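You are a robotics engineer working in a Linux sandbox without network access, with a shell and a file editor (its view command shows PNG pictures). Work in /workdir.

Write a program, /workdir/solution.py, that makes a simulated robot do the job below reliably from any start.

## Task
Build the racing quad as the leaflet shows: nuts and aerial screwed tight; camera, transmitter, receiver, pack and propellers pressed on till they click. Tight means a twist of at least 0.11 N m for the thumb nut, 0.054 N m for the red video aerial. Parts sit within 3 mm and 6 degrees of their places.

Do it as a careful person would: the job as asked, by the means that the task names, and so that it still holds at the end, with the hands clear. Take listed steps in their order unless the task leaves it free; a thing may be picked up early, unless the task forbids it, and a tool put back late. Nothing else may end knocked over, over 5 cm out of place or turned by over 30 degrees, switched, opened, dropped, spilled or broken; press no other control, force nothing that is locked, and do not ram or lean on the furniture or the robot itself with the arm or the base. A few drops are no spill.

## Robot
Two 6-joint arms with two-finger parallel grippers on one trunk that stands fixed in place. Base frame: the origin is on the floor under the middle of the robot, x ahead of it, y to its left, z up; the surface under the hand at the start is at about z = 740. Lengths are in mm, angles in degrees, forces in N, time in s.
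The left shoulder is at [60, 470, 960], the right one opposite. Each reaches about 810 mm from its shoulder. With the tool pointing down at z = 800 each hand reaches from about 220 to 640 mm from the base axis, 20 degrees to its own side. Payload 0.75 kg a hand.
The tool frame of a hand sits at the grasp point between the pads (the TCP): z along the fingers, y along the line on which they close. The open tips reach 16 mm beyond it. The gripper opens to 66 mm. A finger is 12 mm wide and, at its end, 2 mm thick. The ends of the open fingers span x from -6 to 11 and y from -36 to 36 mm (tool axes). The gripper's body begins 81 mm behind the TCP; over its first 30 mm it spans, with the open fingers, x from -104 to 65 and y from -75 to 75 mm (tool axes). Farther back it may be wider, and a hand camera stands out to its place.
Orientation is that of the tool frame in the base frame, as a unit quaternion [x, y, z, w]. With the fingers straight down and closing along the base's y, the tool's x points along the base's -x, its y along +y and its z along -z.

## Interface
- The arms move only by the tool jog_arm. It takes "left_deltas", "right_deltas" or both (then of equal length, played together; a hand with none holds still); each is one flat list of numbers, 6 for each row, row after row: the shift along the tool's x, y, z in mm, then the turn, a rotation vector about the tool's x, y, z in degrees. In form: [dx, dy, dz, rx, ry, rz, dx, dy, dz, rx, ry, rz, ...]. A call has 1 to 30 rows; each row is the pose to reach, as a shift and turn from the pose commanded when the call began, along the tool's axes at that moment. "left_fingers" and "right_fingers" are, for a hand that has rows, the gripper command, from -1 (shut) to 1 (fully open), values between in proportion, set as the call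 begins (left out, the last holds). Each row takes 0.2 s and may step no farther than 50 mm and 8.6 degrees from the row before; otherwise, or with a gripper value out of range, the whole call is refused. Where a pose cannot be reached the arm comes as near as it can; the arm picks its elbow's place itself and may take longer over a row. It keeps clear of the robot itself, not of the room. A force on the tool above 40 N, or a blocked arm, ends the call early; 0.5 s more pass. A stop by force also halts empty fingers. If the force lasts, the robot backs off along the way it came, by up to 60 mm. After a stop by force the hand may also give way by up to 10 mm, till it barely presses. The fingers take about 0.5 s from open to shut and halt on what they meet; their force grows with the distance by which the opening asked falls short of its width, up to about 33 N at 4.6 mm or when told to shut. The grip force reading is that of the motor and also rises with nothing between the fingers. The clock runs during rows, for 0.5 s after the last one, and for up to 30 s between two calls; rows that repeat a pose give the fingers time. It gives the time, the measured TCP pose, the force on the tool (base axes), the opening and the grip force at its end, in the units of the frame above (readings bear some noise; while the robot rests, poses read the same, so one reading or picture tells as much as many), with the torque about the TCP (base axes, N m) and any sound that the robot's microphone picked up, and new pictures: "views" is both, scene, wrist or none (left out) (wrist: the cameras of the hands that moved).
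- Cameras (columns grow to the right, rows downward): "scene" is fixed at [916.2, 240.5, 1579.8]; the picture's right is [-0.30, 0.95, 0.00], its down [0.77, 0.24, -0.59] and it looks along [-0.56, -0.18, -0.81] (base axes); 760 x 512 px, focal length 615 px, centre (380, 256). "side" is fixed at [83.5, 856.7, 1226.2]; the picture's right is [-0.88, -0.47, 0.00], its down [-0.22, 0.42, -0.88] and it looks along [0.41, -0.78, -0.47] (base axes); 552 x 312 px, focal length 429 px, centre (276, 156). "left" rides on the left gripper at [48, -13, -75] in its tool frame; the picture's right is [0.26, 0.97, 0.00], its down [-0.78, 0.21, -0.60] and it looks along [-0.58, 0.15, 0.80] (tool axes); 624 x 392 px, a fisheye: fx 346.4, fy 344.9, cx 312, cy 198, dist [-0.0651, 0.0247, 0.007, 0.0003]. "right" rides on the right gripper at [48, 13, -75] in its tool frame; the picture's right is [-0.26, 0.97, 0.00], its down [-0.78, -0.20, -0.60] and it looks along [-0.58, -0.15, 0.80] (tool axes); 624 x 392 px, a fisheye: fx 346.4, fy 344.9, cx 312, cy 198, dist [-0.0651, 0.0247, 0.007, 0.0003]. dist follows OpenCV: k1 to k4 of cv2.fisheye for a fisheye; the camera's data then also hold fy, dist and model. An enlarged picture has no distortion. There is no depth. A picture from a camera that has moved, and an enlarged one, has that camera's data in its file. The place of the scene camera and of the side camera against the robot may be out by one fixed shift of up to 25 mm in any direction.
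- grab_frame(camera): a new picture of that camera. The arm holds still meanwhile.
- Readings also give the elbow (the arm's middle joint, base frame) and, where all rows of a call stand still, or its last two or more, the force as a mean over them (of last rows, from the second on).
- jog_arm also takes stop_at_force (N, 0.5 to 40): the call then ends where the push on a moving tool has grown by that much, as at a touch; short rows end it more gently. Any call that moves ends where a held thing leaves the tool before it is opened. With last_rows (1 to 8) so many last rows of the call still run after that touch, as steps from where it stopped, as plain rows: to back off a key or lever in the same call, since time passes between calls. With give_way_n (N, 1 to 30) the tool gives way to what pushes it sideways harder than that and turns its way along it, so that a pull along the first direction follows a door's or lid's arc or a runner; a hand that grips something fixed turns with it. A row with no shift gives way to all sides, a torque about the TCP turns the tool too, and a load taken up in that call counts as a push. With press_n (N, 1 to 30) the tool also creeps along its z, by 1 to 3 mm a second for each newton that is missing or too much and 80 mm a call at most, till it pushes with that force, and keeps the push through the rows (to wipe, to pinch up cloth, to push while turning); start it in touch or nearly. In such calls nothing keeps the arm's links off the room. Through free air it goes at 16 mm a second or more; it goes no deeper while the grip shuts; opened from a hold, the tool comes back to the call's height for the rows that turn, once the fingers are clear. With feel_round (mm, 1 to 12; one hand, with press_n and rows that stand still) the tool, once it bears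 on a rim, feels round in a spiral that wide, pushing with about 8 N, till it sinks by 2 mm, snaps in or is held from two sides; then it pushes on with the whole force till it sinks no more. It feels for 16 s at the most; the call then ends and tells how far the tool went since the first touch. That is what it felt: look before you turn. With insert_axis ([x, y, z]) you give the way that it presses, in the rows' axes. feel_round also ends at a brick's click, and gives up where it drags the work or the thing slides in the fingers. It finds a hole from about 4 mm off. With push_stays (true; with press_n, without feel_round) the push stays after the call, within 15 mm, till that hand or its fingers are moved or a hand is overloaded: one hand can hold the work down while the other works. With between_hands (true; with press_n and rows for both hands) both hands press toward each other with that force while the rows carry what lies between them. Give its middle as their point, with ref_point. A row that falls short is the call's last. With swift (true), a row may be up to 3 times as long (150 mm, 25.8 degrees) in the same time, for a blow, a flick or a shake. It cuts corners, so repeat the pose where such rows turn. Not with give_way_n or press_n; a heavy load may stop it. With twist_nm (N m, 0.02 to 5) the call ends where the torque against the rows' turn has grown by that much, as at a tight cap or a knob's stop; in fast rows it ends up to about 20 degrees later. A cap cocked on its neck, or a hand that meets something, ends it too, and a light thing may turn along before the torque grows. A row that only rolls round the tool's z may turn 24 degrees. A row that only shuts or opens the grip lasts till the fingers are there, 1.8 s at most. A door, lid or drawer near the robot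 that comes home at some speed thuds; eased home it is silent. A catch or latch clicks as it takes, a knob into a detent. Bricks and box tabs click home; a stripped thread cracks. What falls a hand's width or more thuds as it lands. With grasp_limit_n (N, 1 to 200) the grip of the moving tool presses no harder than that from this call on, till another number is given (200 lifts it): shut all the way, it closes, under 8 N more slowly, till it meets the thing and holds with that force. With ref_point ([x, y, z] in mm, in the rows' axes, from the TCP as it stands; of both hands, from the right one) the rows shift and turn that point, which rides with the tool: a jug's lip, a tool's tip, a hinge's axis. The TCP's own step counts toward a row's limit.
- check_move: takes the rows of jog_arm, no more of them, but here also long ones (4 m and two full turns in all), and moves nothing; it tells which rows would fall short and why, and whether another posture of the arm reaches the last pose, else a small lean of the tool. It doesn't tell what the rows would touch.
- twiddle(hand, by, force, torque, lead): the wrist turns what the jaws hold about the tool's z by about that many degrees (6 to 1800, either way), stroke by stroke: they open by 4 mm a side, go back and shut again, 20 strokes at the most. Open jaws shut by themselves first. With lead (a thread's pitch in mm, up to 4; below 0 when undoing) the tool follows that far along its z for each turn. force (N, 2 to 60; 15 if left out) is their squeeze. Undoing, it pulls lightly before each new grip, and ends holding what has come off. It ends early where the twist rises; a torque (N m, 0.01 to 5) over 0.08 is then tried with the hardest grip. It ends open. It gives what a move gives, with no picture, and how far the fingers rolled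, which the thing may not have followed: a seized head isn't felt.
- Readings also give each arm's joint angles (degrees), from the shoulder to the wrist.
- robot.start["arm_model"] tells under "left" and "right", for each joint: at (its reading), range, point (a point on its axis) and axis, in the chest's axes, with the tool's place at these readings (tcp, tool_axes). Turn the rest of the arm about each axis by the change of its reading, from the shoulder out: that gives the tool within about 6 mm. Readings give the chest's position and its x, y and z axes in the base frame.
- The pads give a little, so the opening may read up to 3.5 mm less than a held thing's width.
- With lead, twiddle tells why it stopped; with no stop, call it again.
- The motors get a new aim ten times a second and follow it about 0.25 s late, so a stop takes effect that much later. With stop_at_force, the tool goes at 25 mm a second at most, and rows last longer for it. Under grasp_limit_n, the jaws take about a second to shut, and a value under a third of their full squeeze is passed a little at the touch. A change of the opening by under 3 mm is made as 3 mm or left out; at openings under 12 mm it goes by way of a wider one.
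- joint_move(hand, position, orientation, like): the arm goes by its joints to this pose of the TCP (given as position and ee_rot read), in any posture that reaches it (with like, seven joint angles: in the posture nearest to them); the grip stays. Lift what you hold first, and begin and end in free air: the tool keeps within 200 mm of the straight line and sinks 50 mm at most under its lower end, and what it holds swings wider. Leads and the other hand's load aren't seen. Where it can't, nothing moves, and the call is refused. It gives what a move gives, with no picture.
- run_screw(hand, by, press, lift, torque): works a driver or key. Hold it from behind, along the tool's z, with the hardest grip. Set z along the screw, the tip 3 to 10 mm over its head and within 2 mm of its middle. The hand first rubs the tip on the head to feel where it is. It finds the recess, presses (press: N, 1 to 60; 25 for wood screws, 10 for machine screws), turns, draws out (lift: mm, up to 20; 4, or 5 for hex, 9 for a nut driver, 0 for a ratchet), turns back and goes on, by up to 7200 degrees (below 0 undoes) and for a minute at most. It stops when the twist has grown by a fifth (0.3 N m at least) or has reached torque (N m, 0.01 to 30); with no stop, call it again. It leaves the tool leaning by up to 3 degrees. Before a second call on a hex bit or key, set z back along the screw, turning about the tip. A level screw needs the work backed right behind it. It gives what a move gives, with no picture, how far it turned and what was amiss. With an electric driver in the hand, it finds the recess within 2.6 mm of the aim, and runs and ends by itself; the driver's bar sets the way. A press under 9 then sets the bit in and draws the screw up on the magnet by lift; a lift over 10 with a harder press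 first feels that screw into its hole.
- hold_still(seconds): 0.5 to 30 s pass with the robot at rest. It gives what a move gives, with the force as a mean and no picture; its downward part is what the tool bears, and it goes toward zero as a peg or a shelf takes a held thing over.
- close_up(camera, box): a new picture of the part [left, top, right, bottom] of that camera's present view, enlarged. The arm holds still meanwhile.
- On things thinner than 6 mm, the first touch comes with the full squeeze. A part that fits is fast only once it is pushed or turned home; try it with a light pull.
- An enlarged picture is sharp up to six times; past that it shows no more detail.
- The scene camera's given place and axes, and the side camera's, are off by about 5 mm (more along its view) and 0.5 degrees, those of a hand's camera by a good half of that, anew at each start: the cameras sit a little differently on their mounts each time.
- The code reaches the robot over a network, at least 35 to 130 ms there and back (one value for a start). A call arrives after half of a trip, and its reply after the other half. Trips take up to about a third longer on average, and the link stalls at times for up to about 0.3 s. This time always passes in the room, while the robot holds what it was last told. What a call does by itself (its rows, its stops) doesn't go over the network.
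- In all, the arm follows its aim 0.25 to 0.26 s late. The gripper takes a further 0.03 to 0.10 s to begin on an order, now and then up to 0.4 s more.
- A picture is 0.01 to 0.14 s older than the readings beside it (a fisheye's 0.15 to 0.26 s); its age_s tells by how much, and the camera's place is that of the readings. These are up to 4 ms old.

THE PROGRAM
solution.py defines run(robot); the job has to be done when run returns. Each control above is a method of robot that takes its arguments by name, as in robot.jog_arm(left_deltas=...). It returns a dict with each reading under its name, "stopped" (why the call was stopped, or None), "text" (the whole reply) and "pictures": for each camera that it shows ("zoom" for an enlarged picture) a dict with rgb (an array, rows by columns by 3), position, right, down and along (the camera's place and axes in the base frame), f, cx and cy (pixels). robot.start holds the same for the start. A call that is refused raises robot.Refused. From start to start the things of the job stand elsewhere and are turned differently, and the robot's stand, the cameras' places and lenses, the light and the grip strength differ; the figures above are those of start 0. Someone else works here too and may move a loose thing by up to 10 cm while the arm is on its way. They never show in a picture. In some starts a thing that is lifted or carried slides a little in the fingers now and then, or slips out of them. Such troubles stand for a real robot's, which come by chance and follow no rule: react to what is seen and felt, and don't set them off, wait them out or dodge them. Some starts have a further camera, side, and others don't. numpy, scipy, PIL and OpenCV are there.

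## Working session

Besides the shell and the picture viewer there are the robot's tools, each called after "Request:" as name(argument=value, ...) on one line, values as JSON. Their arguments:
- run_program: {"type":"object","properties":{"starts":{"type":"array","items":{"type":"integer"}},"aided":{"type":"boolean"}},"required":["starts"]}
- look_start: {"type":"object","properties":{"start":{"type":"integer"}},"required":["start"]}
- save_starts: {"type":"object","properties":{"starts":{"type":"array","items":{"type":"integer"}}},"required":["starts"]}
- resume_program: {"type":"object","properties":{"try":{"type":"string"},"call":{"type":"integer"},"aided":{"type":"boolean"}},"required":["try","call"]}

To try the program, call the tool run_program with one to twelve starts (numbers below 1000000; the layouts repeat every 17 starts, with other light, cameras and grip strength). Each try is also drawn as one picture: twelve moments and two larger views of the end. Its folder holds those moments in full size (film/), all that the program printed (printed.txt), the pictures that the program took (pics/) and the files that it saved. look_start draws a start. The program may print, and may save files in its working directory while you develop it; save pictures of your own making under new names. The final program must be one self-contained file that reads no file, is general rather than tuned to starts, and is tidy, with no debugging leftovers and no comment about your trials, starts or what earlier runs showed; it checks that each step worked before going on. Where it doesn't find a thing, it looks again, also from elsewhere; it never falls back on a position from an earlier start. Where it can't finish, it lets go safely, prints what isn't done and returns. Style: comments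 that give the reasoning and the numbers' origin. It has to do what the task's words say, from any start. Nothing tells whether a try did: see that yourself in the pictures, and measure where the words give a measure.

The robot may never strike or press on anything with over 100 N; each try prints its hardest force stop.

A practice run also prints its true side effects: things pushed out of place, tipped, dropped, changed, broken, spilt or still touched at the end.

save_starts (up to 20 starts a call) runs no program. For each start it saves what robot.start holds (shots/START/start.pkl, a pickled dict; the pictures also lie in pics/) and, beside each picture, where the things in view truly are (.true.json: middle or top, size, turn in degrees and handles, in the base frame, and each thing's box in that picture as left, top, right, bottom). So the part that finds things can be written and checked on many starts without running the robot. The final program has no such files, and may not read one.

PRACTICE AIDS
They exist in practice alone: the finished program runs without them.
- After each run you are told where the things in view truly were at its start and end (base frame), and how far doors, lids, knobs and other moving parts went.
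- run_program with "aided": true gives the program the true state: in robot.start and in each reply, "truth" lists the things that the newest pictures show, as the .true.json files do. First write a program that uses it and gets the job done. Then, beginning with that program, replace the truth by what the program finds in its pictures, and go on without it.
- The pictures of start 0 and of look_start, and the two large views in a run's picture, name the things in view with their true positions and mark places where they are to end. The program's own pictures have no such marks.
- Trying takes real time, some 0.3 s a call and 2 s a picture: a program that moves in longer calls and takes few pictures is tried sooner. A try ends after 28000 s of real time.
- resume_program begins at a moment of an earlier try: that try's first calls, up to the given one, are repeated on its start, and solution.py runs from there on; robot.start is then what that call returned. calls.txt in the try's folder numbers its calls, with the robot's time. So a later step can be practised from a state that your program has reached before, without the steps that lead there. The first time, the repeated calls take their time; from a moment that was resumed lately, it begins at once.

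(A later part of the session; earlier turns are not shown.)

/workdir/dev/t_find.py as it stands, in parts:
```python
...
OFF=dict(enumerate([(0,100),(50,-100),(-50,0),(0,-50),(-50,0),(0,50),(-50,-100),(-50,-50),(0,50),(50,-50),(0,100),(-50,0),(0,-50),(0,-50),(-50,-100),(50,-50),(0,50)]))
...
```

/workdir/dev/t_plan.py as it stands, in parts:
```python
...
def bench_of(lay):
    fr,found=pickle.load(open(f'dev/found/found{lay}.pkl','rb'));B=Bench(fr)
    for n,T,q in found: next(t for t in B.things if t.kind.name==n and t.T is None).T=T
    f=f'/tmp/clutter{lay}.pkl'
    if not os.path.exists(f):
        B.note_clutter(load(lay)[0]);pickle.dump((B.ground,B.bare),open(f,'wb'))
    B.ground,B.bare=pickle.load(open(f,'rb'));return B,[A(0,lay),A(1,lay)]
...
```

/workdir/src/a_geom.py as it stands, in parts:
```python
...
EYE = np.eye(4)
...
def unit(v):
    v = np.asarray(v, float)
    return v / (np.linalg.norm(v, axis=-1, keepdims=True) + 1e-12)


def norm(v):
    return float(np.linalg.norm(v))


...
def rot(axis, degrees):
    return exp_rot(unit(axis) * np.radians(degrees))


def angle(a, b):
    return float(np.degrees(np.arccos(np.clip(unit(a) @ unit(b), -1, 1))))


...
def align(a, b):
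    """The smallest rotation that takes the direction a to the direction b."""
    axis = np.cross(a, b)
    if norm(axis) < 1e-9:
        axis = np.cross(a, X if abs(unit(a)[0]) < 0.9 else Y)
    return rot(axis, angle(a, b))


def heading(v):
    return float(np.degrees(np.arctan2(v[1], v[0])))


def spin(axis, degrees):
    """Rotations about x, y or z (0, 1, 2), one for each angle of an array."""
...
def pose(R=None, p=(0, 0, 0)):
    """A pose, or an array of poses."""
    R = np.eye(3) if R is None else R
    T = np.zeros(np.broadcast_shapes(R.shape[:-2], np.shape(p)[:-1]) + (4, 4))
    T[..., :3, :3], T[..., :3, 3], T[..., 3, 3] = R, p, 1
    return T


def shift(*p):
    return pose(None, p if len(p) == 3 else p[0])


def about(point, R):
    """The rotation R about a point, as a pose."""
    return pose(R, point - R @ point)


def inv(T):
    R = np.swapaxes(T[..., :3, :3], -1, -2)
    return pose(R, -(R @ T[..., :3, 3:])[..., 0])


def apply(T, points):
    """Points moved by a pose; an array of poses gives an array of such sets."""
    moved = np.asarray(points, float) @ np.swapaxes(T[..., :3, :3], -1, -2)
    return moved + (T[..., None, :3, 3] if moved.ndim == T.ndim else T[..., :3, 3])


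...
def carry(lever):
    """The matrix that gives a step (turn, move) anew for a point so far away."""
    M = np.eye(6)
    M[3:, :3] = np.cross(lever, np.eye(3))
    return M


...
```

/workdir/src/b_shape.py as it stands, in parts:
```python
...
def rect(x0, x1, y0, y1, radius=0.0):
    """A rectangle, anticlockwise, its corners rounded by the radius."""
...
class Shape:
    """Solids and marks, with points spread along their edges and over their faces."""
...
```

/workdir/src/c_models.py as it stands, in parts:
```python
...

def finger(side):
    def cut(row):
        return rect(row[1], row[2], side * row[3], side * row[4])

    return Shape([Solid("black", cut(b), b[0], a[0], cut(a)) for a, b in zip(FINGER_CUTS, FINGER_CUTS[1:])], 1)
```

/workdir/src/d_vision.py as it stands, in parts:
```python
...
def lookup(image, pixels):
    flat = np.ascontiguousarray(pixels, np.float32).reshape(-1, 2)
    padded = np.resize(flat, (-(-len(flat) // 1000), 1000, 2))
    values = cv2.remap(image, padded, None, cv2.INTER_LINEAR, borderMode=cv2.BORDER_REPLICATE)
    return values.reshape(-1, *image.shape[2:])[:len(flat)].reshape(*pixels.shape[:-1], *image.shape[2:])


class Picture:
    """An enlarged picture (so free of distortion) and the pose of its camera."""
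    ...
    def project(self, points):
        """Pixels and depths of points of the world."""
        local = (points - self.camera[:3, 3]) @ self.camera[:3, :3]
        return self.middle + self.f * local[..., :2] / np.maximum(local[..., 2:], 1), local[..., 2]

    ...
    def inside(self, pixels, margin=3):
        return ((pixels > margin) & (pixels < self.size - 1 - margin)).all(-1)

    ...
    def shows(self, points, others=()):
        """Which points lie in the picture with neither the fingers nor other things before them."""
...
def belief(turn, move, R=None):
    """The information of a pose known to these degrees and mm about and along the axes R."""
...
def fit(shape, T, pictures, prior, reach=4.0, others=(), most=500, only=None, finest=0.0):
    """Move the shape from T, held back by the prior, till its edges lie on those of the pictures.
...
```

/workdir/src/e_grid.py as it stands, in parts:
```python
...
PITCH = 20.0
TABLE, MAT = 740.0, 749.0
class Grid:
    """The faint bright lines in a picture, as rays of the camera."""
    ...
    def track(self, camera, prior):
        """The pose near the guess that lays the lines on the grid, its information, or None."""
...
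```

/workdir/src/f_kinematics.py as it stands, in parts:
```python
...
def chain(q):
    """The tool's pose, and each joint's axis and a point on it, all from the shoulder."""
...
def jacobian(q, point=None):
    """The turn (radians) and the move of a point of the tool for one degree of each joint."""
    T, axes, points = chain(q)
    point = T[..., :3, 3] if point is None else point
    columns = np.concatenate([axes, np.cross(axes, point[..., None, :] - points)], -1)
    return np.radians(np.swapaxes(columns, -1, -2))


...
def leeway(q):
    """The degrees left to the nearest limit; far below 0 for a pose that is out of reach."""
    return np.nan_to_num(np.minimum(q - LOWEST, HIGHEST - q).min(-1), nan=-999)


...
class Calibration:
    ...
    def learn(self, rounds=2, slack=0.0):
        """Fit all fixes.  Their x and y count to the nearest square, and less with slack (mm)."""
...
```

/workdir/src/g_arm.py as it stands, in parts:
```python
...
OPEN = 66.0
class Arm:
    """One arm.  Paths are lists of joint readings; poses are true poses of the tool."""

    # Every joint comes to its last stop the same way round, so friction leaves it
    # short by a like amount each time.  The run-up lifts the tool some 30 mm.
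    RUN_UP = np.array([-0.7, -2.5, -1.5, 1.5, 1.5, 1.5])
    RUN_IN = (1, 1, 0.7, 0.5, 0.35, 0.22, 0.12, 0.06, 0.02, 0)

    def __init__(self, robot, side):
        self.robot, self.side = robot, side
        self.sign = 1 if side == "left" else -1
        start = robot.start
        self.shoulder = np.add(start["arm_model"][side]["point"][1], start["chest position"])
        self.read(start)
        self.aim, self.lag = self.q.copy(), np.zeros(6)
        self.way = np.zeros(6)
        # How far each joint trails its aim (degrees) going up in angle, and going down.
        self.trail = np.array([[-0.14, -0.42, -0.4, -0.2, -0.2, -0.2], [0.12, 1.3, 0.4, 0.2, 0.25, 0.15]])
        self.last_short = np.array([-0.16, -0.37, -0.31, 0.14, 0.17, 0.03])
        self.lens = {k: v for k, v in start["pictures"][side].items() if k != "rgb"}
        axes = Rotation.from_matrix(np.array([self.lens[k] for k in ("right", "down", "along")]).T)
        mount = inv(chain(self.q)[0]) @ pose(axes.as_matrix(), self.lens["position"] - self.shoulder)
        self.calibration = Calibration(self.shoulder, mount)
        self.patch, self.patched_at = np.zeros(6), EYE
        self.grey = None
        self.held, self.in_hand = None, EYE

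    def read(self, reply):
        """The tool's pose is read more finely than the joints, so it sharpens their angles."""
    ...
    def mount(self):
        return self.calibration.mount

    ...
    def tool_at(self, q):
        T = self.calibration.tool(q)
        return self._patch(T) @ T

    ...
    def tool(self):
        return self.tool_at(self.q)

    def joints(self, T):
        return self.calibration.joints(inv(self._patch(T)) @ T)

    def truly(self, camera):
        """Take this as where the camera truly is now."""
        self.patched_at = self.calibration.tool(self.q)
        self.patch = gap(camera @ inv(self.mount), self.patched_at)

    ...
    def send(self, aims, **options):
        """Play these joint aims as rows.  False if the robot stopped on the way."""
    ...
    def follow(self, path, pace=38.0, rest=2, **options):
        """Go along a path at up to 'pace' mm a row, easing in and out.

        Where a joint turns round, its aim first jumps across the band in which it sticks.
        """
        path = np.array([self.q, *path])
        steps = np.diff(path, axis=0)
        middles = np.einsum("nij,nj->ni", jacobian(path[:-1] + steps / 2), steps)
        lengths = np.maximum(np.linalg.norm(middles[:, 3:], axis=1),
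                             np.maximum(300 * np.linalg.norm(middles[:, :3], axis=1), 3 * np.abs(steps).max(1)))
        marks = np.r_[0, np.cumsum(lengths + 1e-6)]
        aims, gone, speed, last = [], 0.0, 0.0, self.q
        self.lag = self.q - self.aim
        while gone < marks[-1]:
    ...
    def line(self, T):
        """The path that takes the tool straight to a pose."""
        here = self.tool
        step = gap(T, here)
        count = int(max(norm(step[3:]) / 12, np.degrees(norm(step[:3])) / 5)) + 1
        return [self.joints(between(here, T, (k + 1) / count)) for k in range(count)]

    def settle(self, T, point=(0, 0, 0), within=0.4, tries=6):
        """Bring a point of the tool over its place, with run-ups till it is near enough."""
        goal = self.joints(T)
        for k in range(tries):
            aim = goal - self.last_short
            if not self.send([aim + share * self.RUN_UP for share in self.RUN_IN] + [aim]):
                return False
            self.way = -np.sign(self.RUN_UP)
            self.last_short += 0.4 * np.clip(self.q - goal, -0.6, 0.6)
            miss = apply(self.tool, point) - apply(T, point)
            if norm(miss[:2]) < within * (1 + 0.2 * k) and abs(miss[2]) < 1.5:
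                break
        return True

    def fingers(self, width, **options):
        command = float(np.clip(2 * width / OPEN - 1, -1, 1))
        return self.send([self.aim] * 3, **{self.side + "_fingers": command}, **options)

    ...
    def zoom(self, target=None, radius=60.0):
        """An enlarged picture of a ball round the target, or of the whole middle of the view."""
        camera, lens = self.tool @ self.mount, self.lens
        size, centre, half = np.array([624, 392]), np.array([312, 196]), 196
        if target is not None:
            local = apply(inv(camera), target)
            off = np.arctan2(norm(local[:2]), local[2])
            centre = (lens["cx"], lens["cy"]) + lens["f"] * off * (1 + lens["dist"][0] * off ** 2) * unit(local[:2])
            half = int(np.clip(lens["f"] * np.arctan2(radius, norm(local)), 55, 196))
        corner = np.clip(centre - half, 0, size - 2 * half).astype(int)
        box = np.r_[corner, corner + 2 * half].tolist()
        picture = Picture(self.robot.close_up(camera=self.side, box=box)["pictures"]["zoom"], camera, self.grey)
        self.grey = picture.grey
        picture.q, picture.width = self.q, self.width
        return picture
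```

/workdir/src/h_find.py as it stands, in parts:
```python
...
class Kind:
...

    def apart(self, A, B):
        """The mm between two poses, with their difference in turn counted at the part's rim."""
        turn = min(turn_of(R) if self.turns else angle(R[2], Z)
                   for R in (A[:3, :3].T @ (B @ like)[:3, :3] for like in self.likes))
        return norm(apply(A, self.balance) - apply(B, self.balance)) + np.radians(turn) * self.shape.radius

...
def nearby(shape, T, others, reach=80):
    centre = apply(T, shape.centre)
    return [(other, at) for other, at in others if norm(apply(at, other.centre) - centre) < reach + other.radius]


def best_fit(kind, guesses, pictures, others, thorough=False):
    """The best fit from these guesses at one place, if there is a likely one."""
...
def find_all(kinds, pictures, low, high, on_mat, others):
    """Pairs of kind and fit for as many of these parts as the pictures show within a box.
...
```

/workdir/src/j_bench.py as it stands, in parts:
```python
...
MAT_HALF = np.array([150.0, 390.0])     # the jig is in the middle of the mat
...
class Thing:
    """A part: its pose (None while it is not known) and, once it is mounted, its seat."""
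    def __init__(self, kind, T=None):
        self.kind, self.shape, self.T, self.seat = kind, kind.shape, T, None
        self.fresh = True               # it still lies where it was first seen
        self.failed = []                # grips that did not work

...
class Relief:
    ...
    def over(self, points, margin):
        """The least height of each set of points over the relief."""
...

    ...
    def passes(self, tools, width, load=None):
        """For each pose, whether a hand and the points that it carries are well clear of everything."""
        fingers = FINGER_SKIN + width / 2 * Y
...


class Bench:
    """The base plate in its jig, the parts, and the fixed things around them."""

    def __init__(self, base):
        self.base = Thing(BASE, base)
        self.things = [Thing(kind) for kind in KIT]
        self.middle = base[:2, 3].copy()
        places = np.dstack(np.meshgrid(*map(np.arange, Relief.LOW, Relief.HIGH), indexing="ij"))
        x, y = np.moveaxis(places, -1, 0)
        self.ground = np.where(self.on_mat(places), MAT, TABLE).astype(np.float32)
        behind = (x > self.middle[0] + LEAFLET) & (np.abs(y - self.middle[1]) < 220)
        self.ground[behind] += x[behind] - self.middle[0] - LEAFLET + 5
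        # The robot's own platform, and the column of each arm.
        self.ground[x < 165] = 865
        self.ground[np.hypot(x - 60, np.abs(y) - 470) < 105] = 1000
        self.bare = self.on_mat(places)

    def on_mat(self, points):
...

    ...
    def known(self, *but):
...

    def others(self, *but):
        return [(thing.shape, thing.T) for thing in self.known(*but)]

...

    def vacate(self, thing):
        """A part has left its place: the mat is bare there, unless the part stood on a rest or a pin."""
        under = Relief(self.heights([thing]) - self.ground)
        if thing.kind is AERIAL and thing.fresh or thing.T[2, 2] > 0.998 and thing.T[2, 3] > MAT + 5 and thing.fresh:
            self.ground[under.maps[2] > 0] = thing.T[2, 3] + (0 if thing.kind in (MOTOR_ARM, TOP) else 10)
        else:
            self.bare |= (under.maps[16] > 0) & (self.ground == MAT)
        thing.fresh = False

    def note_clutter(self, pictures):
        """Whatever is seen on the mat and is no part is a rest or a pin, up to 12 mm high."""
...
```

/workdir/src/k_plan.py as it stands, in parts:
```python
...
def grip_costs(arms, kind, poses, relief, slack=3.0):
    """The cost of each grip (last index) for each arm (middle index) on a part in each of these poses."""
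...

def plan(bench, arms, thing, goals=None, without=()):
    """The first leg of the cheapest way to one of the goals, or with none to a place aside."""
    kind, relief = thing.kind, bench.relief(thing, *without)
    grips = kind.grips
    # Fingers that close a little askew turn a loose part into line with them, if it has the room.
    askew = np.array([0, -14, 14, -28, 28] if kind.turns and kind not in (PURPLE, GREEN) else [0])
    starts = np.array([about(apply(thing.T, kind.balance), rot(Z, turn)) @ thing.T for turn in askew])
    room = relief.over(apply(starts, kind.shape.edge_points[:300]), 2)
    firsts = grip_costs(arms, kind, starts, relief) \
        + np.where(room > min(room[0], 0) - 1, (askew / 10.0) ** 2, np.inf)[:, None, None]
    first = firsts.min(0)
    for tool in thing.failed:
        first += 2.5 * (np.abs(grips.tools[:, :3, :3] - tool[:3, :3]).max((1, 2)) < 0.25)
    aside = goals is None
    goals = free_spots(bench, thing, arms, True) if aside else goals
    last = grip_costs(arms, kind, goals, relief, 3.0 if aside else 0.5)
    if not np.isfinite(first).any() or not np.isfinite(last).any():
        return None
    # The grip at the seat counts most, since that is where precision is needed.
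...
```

```bash
cd /workdir && python3 - <<'E'
p='/workdir/src/h_find.py';s=open(p).read()
s=s.replace('''    def apart(self, A, B):''','''    def settled(self, T, ground):
        """The nearest pose in which it lies still on level ground of this height."""
        up = T[2, :3]
        ups = [like[:3, :3] @ rest[2, :3] for like in self.likes for rest in self.rests]
        if not self.turns:
            ups = [rot(Z, heading(up) - heading(u)) @ u for u in ups]
        T = about(apply(T, self.balance), align(T[:3, :3] @ min(ups, key=lambda u: angle(u, up)), Z)) @ T
        return shift(0, 0, ground - apply(T, self.shape.vertices)[:, 2].min()) @ T

    def apart(self, A, B):''')
open(p,'w').write(s)

p='/workdir/src/j_bench.py';s=open(p).read()
s=s.replace('''    def vacate(self''','''    def rested(self, kind, T, within):
        """The pose laid flat on the mat or the table, if no corner has to move more than so much for it."""
        corners = apply(T, kind.shape.vertices)
        flat = kind.settled(T, MAT if self.on_mat(apply(T, kind.balance)) else TABLE)
        return flat if np.linalg.norm(apply(flat, kind.shape.vertices) - corners, axis=1).max() < within else T

    def vacate(self''')
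open(p,'w').write(s)

p='/workdir/src/k_plan.py';s=open(p).read()
a=s.index("    # Fingers that close");b=s.index("    first = firsts.min(0)")
s=s[:a]+"    starts, firsts = first_grips(arms, thing, relief)\n"+s[b:]
s=s.replace('''def plan(bench''','''def first_grips(arms, thing, relief):
    """The poses that a lying part may have once the fingers have shut on it, and the grips' costs for each.

    Fingers that close askew turn a loose part into line with them: about the vertical
    if it has the room, and a tall part also about a level axis.
    """
    kind, T = thing.kind, thing.T
    turns = [(Z, a) for a in ((0, -14, 14, -28, 28) if kind.turns and not kind.likes[2:] or kind is RECEIVER else (0,))]
    if kind in (PURPLE, GREEN):
        turns = turns[:1]
    tips = [(X, 0)] + [(axis, a) for axis in T[:3, :3].T if abs(axis[2]) < 0.5 for a in (-20, 20)] * (kind is PACK)
    centre, points = apply(T, kind.balance), kind.shape.edge_points[:300]
    least = min(relief.over(apply(T, points), 2), 0) - 1
    turns = [turn for turn in turns if relief.over(apply(about(centre, rot(*turn)) @ T, points), 2) > least]
    starts = np.array([about(centre, rot(*turn) @ rot(*tip)) @ T for turn in turns for tip in tips])
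    extras = np.array([(turn[1] ** 2 + tip[1] ** 2) / 100 for turn in turns for tip in tips])
    return starts, grip_costs(arms, kind, starts, relief) + extras[:, None, None]


def plan(bench''')
s=s.replace('''    turns = [(Z, a) for a in ((0, -14, 14, -28, 28) if kind.turns and not kind.likes[2:] or kind is RECEIVER else (0,))]
    if kind in (PURPLE, GREEN):
        turns = turns[:1]
''','''    turns = [(Z, a) for a in ((0,) if kind in (NUT, AERIAL, PURPLE, GREEN) else (0, -14, 14, -28, 28))]
''')
open(p,'w').write(s)

p='/workdir/src/g_arm.py';s=open(p).read()
a=s.index("    def settle(");b=s.index("    def fingers(")
s=s[:a]+'''    def run_up(self, q, point):
        """A step of all the joints, each well beyond its friction, that lifts a point of the tool straight up."""
        J = jacobian(q, apply(chain(q)[0], point))[3:5]
        free, tries = [0, 3, 4], []
        for signs in itertools.product((1, -1), repeat=3):
            step = self.RUN_UP.copy()
            step[free] *= signs
            A = J[:, free] * np.abs(step[free])
            change = -A.T @ np.linalg.solve(A @ A.T + 0.3 * np.eye(2), J @ step)
            step[free] += change * np.abs(step[free])
            small = np.maximum(0.7 - np.abs(step / self.RUN_UP), 0).sum()
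            tries.append((0.3 * norm(change) + norm(J @ step) + 8 * small - 0.1 * sum(signs), step))
        return min(tries, key=lambda one: one[0])[1]

    def above(self, T, point):
        """The joint angles from which the run to this pose begins."""
        goal = self.joints(T)
        return goal + self.run_up(goal, point)

    def settle(self, T, point, within=0.4, tries=6):
        """Bring a point of the tool to its place, with run-ups till it is near enough."""
        goal = self.joints(T)
        step = self.run_up(goal, point)
        for k in range(tries):
            if (self.q - goal)[1] > 0.6 * step[1] and not self.follow([goal + step], 16, 0):
                return False
            self.way = -np.sign(step)
            aim = goal + self.way * self.short
            if not self.send([aim + share * step for share in self.RUN_IN]):
                return False
            miss = apply(self.tool, point) - apply(T, point)
            if miss[2] > 3.5:
                return False
            self.short -= 0.35 * self.way * np.clip(self.q - goal, -0.6, 0.6)
            if norm(miss[:2]) < within * (1 + 0.2 * k) and abs(miss[2]) < max(within, 1.5 - within):
                break
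        return True

    def creep(self, step, pace=2.0, **options):
        """Shift the aim without regard to where the arm is, so that no joint is kicked."""
        here, count = self.tool, int(norm(step) / pace) + 2
        start = self.joints(here)
        return self.send([self.aim + self.joints(shift(step * min(k + 1, count) / count) @ here) - start
                          for k in range(count + 1)], **options)

    def rise(self, height, **options):
        """Go straight up, gently at first."""
        return self.follow(self.line(shift(0, 0, height) @ self.tool), 12, **options)

'''+s[b:]
s=s.replace('''    RUN_UP = np.array([-0.7, -2.5, -1.5, 1.5, 1.5, 1.5])
    RUN_IN = (1, 1, 0.7, 0.5, 0.35, 0.22, 0.12, 0.06, 0.02, 0)''','''    RUN_UP = np.array([-0.7, -2.5, -1.3, 1.5, 3.0, 1.5])
    RUN_IN = (1, 1, 0.7, 0.5, 0.35, 0.22, 0.12, 0.06, 0.02, 0, 0)''')
s=s.replace("self.last_short = np.array([-0.16, -0.37, -0.31, 0.14, 0.17, 0.03])","self.short = np.array([0.16, 0.37, 0.31, 0.14, 0.17, 0.03])     # the same at the end of a slow run")
s=s.replace('''        picture.q, picture.width = self.q, self.width
        return picture
''','''        picture.q, picture.width = self.q, self.width
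        picture.blockers = [(FINGERS[side], inv(self.mount) @ shift(0, side * self.width / 2, 0), 1.0) for side in (-1, 1)]
        return picture
''')
s=s.replace('''        """Go along a path at up to 'pace' mm a row, easing in and out.
''','''        """Go along a path at up to 'pace' mm a row, easing in and out; what is out of reach is left off.
''').replace("path = np.array([self.q, *path])","path = np.array([self.q, *(q for q in path if leeway(q) > -3)])\n        if len(path) == 1:\n            return False")
open(p,'w').write(s)
E
cat > src/l_look.py <<'E'
# ============================================================================
# Getting about and looking: the survey, close looks, and the search for what
# is not where it was.
# ============================================================================
DOWN = np.diag([-1.0, 1, -1])           # the fingers down, the camera on the side away from the robot
# For each picture of an arm's survey: its aim from the mat's middle (y to the arm's own side),
# its distance, and how far it looks aside from the shoulder's line and off the vertical.
SURVEY = [(-150, 380, 290, -10, 22), (-30, 320, 300, 50, 32), (100, 380, 300, 10, 25), (100, 190, 310, 20, 28),
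          (-30, 230, 290, -50, 30), (-150, 190, 290, 25, 22), (-150, 0, 300, -15, 25), (-30, 90, 300, 35, 32),
          (90, 10, 320, 0, 30)]


def mat_in_scene(data):
    """Roughly the middle of the mat: where a rectangle of its size is bluer than the wood around."""
    picture = Picture(data, pose(np.array([data[k] for k in ("right", "down", "along")]).T, data["position"]))
    places = np.dstack(np.meshgrid(np.arange(160, 820, 4.0), np.arange(-680, 680, 4.0), [MAT], indexing="ij"))
    pixels = picture.project(places)[0]
    red, green, blue = np.moveaxis(lookup(picture.rgb.astype(np.float32), pixels), -1, 0)
    seen = (picture.inside(pixels) & (green > 70)).astype(np.float32)
    tint = np.clip((blue - red) / (green + 20), -0.4, 0.1) * seen
    inner, outer = (np.array([cv2.boxFilter(layer, -1, tuple(int(n) for n in (MAT_HALF[::-1] + rim) / 2), normalize=False)
                              for layer in (tint, seen)]) for rim in (0, 36))
    contrast = inner[0] / (inner[1] + 50) - (outer - inner)[0] / ((outer - inner)[1] + 50)
    contrast[(np.abs(places[..., :2] - (480, 0)) > (110, 200)).any(-1)] = -np.inf
    return places.reshape(-1, 3)[contrast.argmax(), :2]


def widened(covariance, lever):
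    """The covariance of a pose anew for a point so far away."""
    return carry(lever) @ covariance @ carry(lever).T


class Lookout:
    """Both arms and the bench: it moves the hands about and keeps track of the parts."""

    def __init__(self, robot):
        self.arms = [Arm(robot, "left"), Arm(robot, "right")]
        self.bench = Bench(mat_in_scene(robot.start["pictures"]["scene"]))
        self.parked = set()

    # ---------------------------------------------------------------- travel
    def park(self, arm):
        """Up and back beside its own shoulder, where the other arm never comes."""
        if arm not in self.parked:
            self._go(arm, arm.joints(pose(DOWN, (300, 430 * arm.sign, 1040))), 0)
            self.parked.add(arm)

    def travel(self, arm, goal, opening=None):
        for other in self.arms:
            if other is not arm:
                self.park(other)
        self.parked.discard(arm)
        return self._go(arm, goal, 3, opening)

    def _go(self, arm, goal, rest, opening=None):
        """By the joints, and as low as is safe: straight up at both ends, then the shoulder raised if need be."""
        relief = self.bench.relief(arm.held)
        load = apply(arm.in_hand, arm.held.shape.edge_points[:150]) if arm.held else None
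        width = max(arm.width, opening or 0)

        def lift(q):
            ways = [arm.joints(shift(0, 0, height) @ arm.tool_at(q)) for height in (15, 30, 45, 60)]
            ways = np.array([q] + [way for way in ways if leeway(way) > 0])
            clear = relief.passes(arm.calibration.tool(ways), width, load)
            return list(ways[:clear.argmax() + 1 if clear.any() else None])

        up, down = lift(arm.q), lift(goal)[::-1]
        for raised in (0, 2, 4, 6, 9, 12, 16, 20):
            across = np.linspace(up[-1], down[0], 30) - raised * np.eye(6)[1]
            if relief.passes(arm.calibration.tool(across), width, load).all():
                break
        options = {} if opening is None else {arm.side + "_fingers": 2 * opening / OPEN - 1}
        return arm.follow(up[1:] + [across[0], across[-1]] + down, 26 if arm.held else 38, rest, **options)

    def viewpoint(self, arm, target, distance, wish=None, earlier=()):
        """Joint angles for a picture of the target: along the wish, or else unlike the earlier pictures."""
        ray = unit((-0.42, 0.13 * arm.sign, 0.9))       # it passes well clear of the open fingers
        turn, dip, roll = (a.ravel() for a in np.meshgrid(
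            np.arange(0, 360, 15), (20, 26, 32, 39, 47, 55), np.arange(-135, 181, 45)))
        R = spin(2, turn) @ spin(1, -dip) @ spin(2, roll) @ DOWN @ align(ray, Z)
        tools = pose(R, target - R @ (arm.mount[:3, 3] + distance * ray))
        q = arm.calibration.joints(tools, 0)
        cost = np.abs(q - arm.q).max(1) / 90 + (np.maximum(15 - leeway(q), 0) / 10) ** 2
        if wish is None:
            # Straight down, the lamps glare in the parts' tops.
            cost += ((dip - 30) / 16) ** 2
            for picture in earlier:
                apart = np.degrees(np.arccos(np.clip(R @ ray @ unit(target - picture.camera[:3, 3]), -1, 1)))
                cost += (np.maximum(45 - apart, 0) / 14) ** 2
        else:
            cost += 150 * (1 - R @ ray @ wish) + np.abs(roll) / 90
        order = np.argsort(np.where(leeway(q) > 5, cost, np.inf))[:min(200, (leeway(q) > 5).sum())]
        order = order[self.bench.relief().passes(tools[order], OPEN)] if len(order) else order
        return arm.joints(tools[order[0]]) if len(order) else None

    # ------------------------------------------------------------ calibration
    def measure_fingers(self, arm):
        """The camera sits a little off its given place; the fingers in its picture tell by how much."""
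        arm.fingers(22)
        arm.send([arm.aim] * 3)
        picture = arm.zoom(apply(arm.tool, (0, 0, 5)), 55)
        picture.camera, picture.blockers = EYE, []
        pair = Shape([s for side in (-1, 1) for s in finger(side, arm.width).solids[:2]], 1)
        only = pair.edge_points[:, 2] > -20
        found = fit(pair, inv(arm.mount), [picture], belief(0.4, 2.5), 5, most=1000, only=only)
        if found.edges > 0.4:
            arm.calibration.mount = inv(found.T)
        return found.edges > 0.4

    def survey(self, arm):
        """Pictures of this arm's half of the bench."""
        pictures = []
        for x, y, distance, aside, dip in SURVEY:
            target = np.r_[self.bench.middle + (x, y * arm.sign), MAT]
            wish = rot(Z, heading(target - arm.shoulder) + aside * arm.sign) @ rot(Y, -dip) @ -Z
            q = self.viewpoint(arm, target, distance, wish)
            if q is not None and self.travel(arm, q, OPEN):
                pictures.append(arm.zoom())
        return pictures

    def calibrate(self, arm, pictures):
        """Learn the arm's errors from the grid in its first pictures, and give these their true cameras."""
        calibration = arm.calibration
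        for round_ in range(3):
            fixes = []
            for picture in pictures:
                picture.camera = calibration.tool(picture.q) @ arm.mount
                grid = Grid(picture)
                prior = np.linalg.inv(calibration.doubt(picture.q)) / (4 if round_ == 1 else 1)
                found = grid.usable and (grid.track(picture.camera, prior) if round_ else grid.search(picture.camera))
                if found:
                    fixes.append((picture.q, found[0], np.linalg.inv(found[1] + belief(30, 100))))
                    picture.camera = found[0]
            if len(fixes) < 4:
                return False
            calibration.fixes = fixes
            calibration.learn(3) if round_ else calibration.begin()
        return True

    def begin(self):
        """Calibrate both arms, tie them together by the base plate, and find the parts."""
        pictures, bench = [], self.bench
        for arm in self.arms:
            mine = []
            for attempt in range(3):
                for x in (-20, 70):
                    q = self.viewpoint(arm, np.r_[bench.middle + (x, 150 * arm.sign), MAT], 260)
                    if attempt or q is None or self.travel(arm, q) and self.measure_fingers(arm):
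                        break
                mine += self.survey(arm)
                wide = 70 + 60 * attempt
                found = self.calibrate(arm, mine) and find_all(
                    [BASE], mine, bench.middle - (wide + 60, wide), bench.middle + (wide + 60, wide), bench.on_mat, [])
                if found:
                    break
            else:
                return False
            base = found[0][1].T
            if bench.base.T is None:
                self.bench = bench = Bench(base[:2, 3], base)
            # The grid leaves each arm's world in doubt by whole squares.
            step = np.r_[PITCH * np.round((bench.base.T - base)[:2, 3] / PITCH), 0]
            arm.calibration.shoulder = arm.calibration.shoulder + step
            for picture in mine:
                picture.camera = shift(step) @ picture.camera
            pictures += mine
        self.recognise(pictures, *bench.box)
        bench.note_clutter(pictures)
        return True

    # ---------------------------------------------------------------- looking
    def snap(self, arm, target=None, radius=70.0, host=None, free=True):
        """A picture whose camera is placed by the grid, and then by the edges of a thing whose pose is known.

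        'Free' pictures, taken with the hand touching nothing, also better the calibration.
        """
        picture = arm.zoom(target, radius)
        doubt = arm.calibration.doubt(arm.q) * (2 if free else 9)
        grid = Grid(picture, self.bench.on_mat)
        found = grid.usable and grid.track(picture.camera, np.linalg.inv(doubt))
        if found:
            picture.camera, information = found
            doubt = np.linalg.inv(information + np.linalg.inv(doubt))
            if free:
                arm.calibration.fixes.append((arm.q, picture.camera, np.linalg.inv(information + belief(30, 100))))
                arm.calibration.learn(1)
        if host:
            held = [(arm.held.shape, picture.camera @ inv(arm.mount) @ arm.in_hand)] if arm.held else []
            others = nearby(host.shape, host.T, self.bench.others(host, arm.held)) + held
            doubt = widened(doubt, host.centre - picture.camera[:3, 3]) + np.linalg.inv(belief(0.3, 0.4))
            picture.host = fit(host.shape, host.T, [picture], np.linalg.inv(doubt), 2.5, others, 900)
            if picture.host.edges > 0.35:
                picture.camera = host.T @ inv(picture.host.T) @ picture.camera
        arm.truly(picture.camera)
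        return picture

    def nearest(self, point):
        """The arm for a look at a point: the nearer one, or the one that is out if it is nearly as near."""
        def effort(arm):
            return max(norm(point - arm.shoulder), 660) - 30 * (arm not in self.parked)

        return min((arm for arm in self.arms if not arm.held), key=effort)

    def look(self, target, radius, count, distance, earlier=(), arm=None):
        """So many pictures of a place, from different sides."""
        arm, pictures = arm or self.nearest(target), []
        for _ in range(count):
            for farther in (0, 40, 90):
                q = self.viewpoint(arm, target, distance + farther, earlier=[*earlier, *pictures])
                if q is not None:
                    break
            if q is not None and self.travel(arm, q, OPEN):
                pictures.append(self.snap(arm, target, radius))
        return pictures

    def recognise(self, pictures, low, high):
        """Check the loose parts that these pictures show within a box, and find those that are missing."""
        bench = self.bench
        for thing in bench.loose():
            points = apply(thing.T, thing.shape.face_points[:30])
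            if (low < thing.centre[:2]).all() and (thing.centre[:2] < high).all() \
                    and sum(picture.shows(points).mean() for picture in pictures) > 1.5 \
                    and not best_fit(thing.kind, [thing.T], pictures, bench.others(thing)):
                bench.lose(thing)
        missing = [thing for thing in bench.things if thing.T is None]
        for kind, found in find_all([thing.kind for thing in missing], pictures, low, high, bench.on_mat, bench.others()):
            thing = min((thing for thing in missing if thing.kind is kind and thing.T is None),
                        key=lambda thing: norm(thing.last - found.T[:3, 3]))
            thing.T = bench.rested(kind, found.T, 3.5)

    def inspect(self, thing, arm=None):
        """Measure a loose part from near by.  False if it is not there."""
        kind, pictures = thing.kind, []
        radius = max(thing.shape.radius + 20, 55)
        for count in (3 if kind.aliases[3:] else 2, 2):
            pictures += self.look(thing.centre, radius, count, max(165, 2.4 * radius), pictures, arm)
            others = self.bench.others(thing)
            found = pictures and best_fit(kind, [thing.T], pictures, others, True)
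            if not found:
                found = pictures and find_all([kind], pictures, thing.centre[:2] - 70, thing.centre[:2] + 70,
                                              self.bench.on_mat, others)
                found = found and found[0][1]
            if found and found.quality > 0.5:
                break
        if not found:
            self.bench.lose(thing)
            return False
        found = fit(thing.shape, found.T, pictures, belief(3, 1.5), 1.5, nearby(thing.shape, found.T, others), 900)
        thing.T = self.bench.rested(kind, found.T, 1.2)
        return True

    def search(self, thing):
        """Look for a part round its last place, and then all over the bench."""
        bench = self.bench
        low, high = bench.box
        if np.isfinite(thing.last).all() and (thing.last[:2] > low - 50).all():
            pictures = []
            for dx, dy in ((0, 0), (-55, -55), (-55, 55), (55, 55), (55, -55)):
                target = np.r_[np.clip(thing.last[:2] + (dx, dy), low + 50, high - 60), MAT]
                pictures += self.look(target, 200, 1, 250, pictures[-2:])
            self.recognise(pictures, np.maximum(thing.last[:2] - 150, low), np.minimum(thing.last[:2] + 150, high))
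        if thing.T is None:
            pictures = []
            for arm, x, y in itertools.product(self.arms, (-150, -20, 100), (390, 280, 170, 50)):
                y = 440 - y if x == -20 else y
                target = np.r_[bench.middle + (x, y * arm.sign), MAT]
                pictures += self.look(target, 200, 1, 250, pictures[-2:], arm)
            self.recognise(pictures, low, high)
        return thing.T is not None


E
python3 - <<'E'
p='/workdir/src/j_bench.py';s=open(p).read()
s=s.replace('''    def __init__(self, base):
        self.base = Thing(BASE, base)''','''    def __init__(self, middle, base=None):
        self.base = Thing(BASE, base)''').replace("self.middle = base[:2, 3].copy()","self.middle = np.array(middle)")
s=s.replace('''    def others(self, *but):''','''    def loose(self):
        return [thing for thing in self.things if thing.T is not None and not thing.seat]

    def lose(self, thing):
        thing.last, thing.T, thing.seat, thing.fresh = thing.centre, None, None, False

    def others(self, *but):''')
s=s.replace("        self.fresh = True ","        self.last = np.full(3, -999.0)  # where it was when it went missing\n        self.fresh = True ")
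open(p,'w').write(s)
p='/workdir/src/l_look.py';s=open(p).read()
s=s.replace("if np.isfinite(thing.last).all() and (thing.last[:2] > low - 50).all():","if thing.last[2] > 0:")
open(p,'w').write(s)
p='/workdir/src/c_models.py';s=open(p).read()
s=s.replace('''def finger(side):
    def cut(row):
        return rect(row[1], row[2], side * row[3], side * row[4])''','''def finger(side, opening=0.0):
    def cut(row):
        return rect(row[1], row[2], side * (row[3] + opening / 2), side * (row[4] + opening / 2))''')
open(p,'w').write(s)
p='/workdir/dev/t_plan.py';s=open(p).read()
s=s.replace("B=Bench(fr)","B=Bench(fr[:2,3],fr)").replace("t.T is None).T=T","t.T is None).T=B.rested(next(k for k in KIT if k.name==n),T,3.5)")
open(p,'w').write(s)
E
python3 - <<'E'
exec(open('/workdir/dev/t_find.py').read().split("if __name__")[0])
for lay in range(17):
    s=pickle.load(open(f'shots/{lay}/start.pkl','rb'));print(mat_in_scene(s['pictures']['scene'])-(480,0)-OFF[lay],end=' ')
for d in sorted(glob.glob('runs/01[45]*')):
    j=json.load(open(d+'/pics/000_scene.json'));j['rgb']=cv2.imread(d+'/pics/000_scene.png')[:,:,::-1]
    if 'position' not in j: print(j.keys());break
    print(mat_in_scene(j)-(480,0)-OFF[int(d.split('start')[1])%17],end=' ')
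E
```

```text
[-16.   4.] [-2. -4.] [ 10. -20.] [-12. -14.] [-6. 24.] [4. 2.] [-18. -20.] [ 6. -6.] [-16.   2.] [-2. 14.] [-8. 16.] [-6.  4.] [-12.  10.] [-12.  -2.] [ 6. 16.] [-10.  14.] [ -8. -14.] [ 8. -4.] [14.  8.] [10. 12.] [10.  4.] [-16.   6.] [-18. -12.] [  6. -10.] [8. 2.] [-10.  -2.] [-8.  0.] [  2. -12.] [  8. -14.] [-8.  2.] [-10.  -8.] [18. -2.] [-20.   2.] 
```

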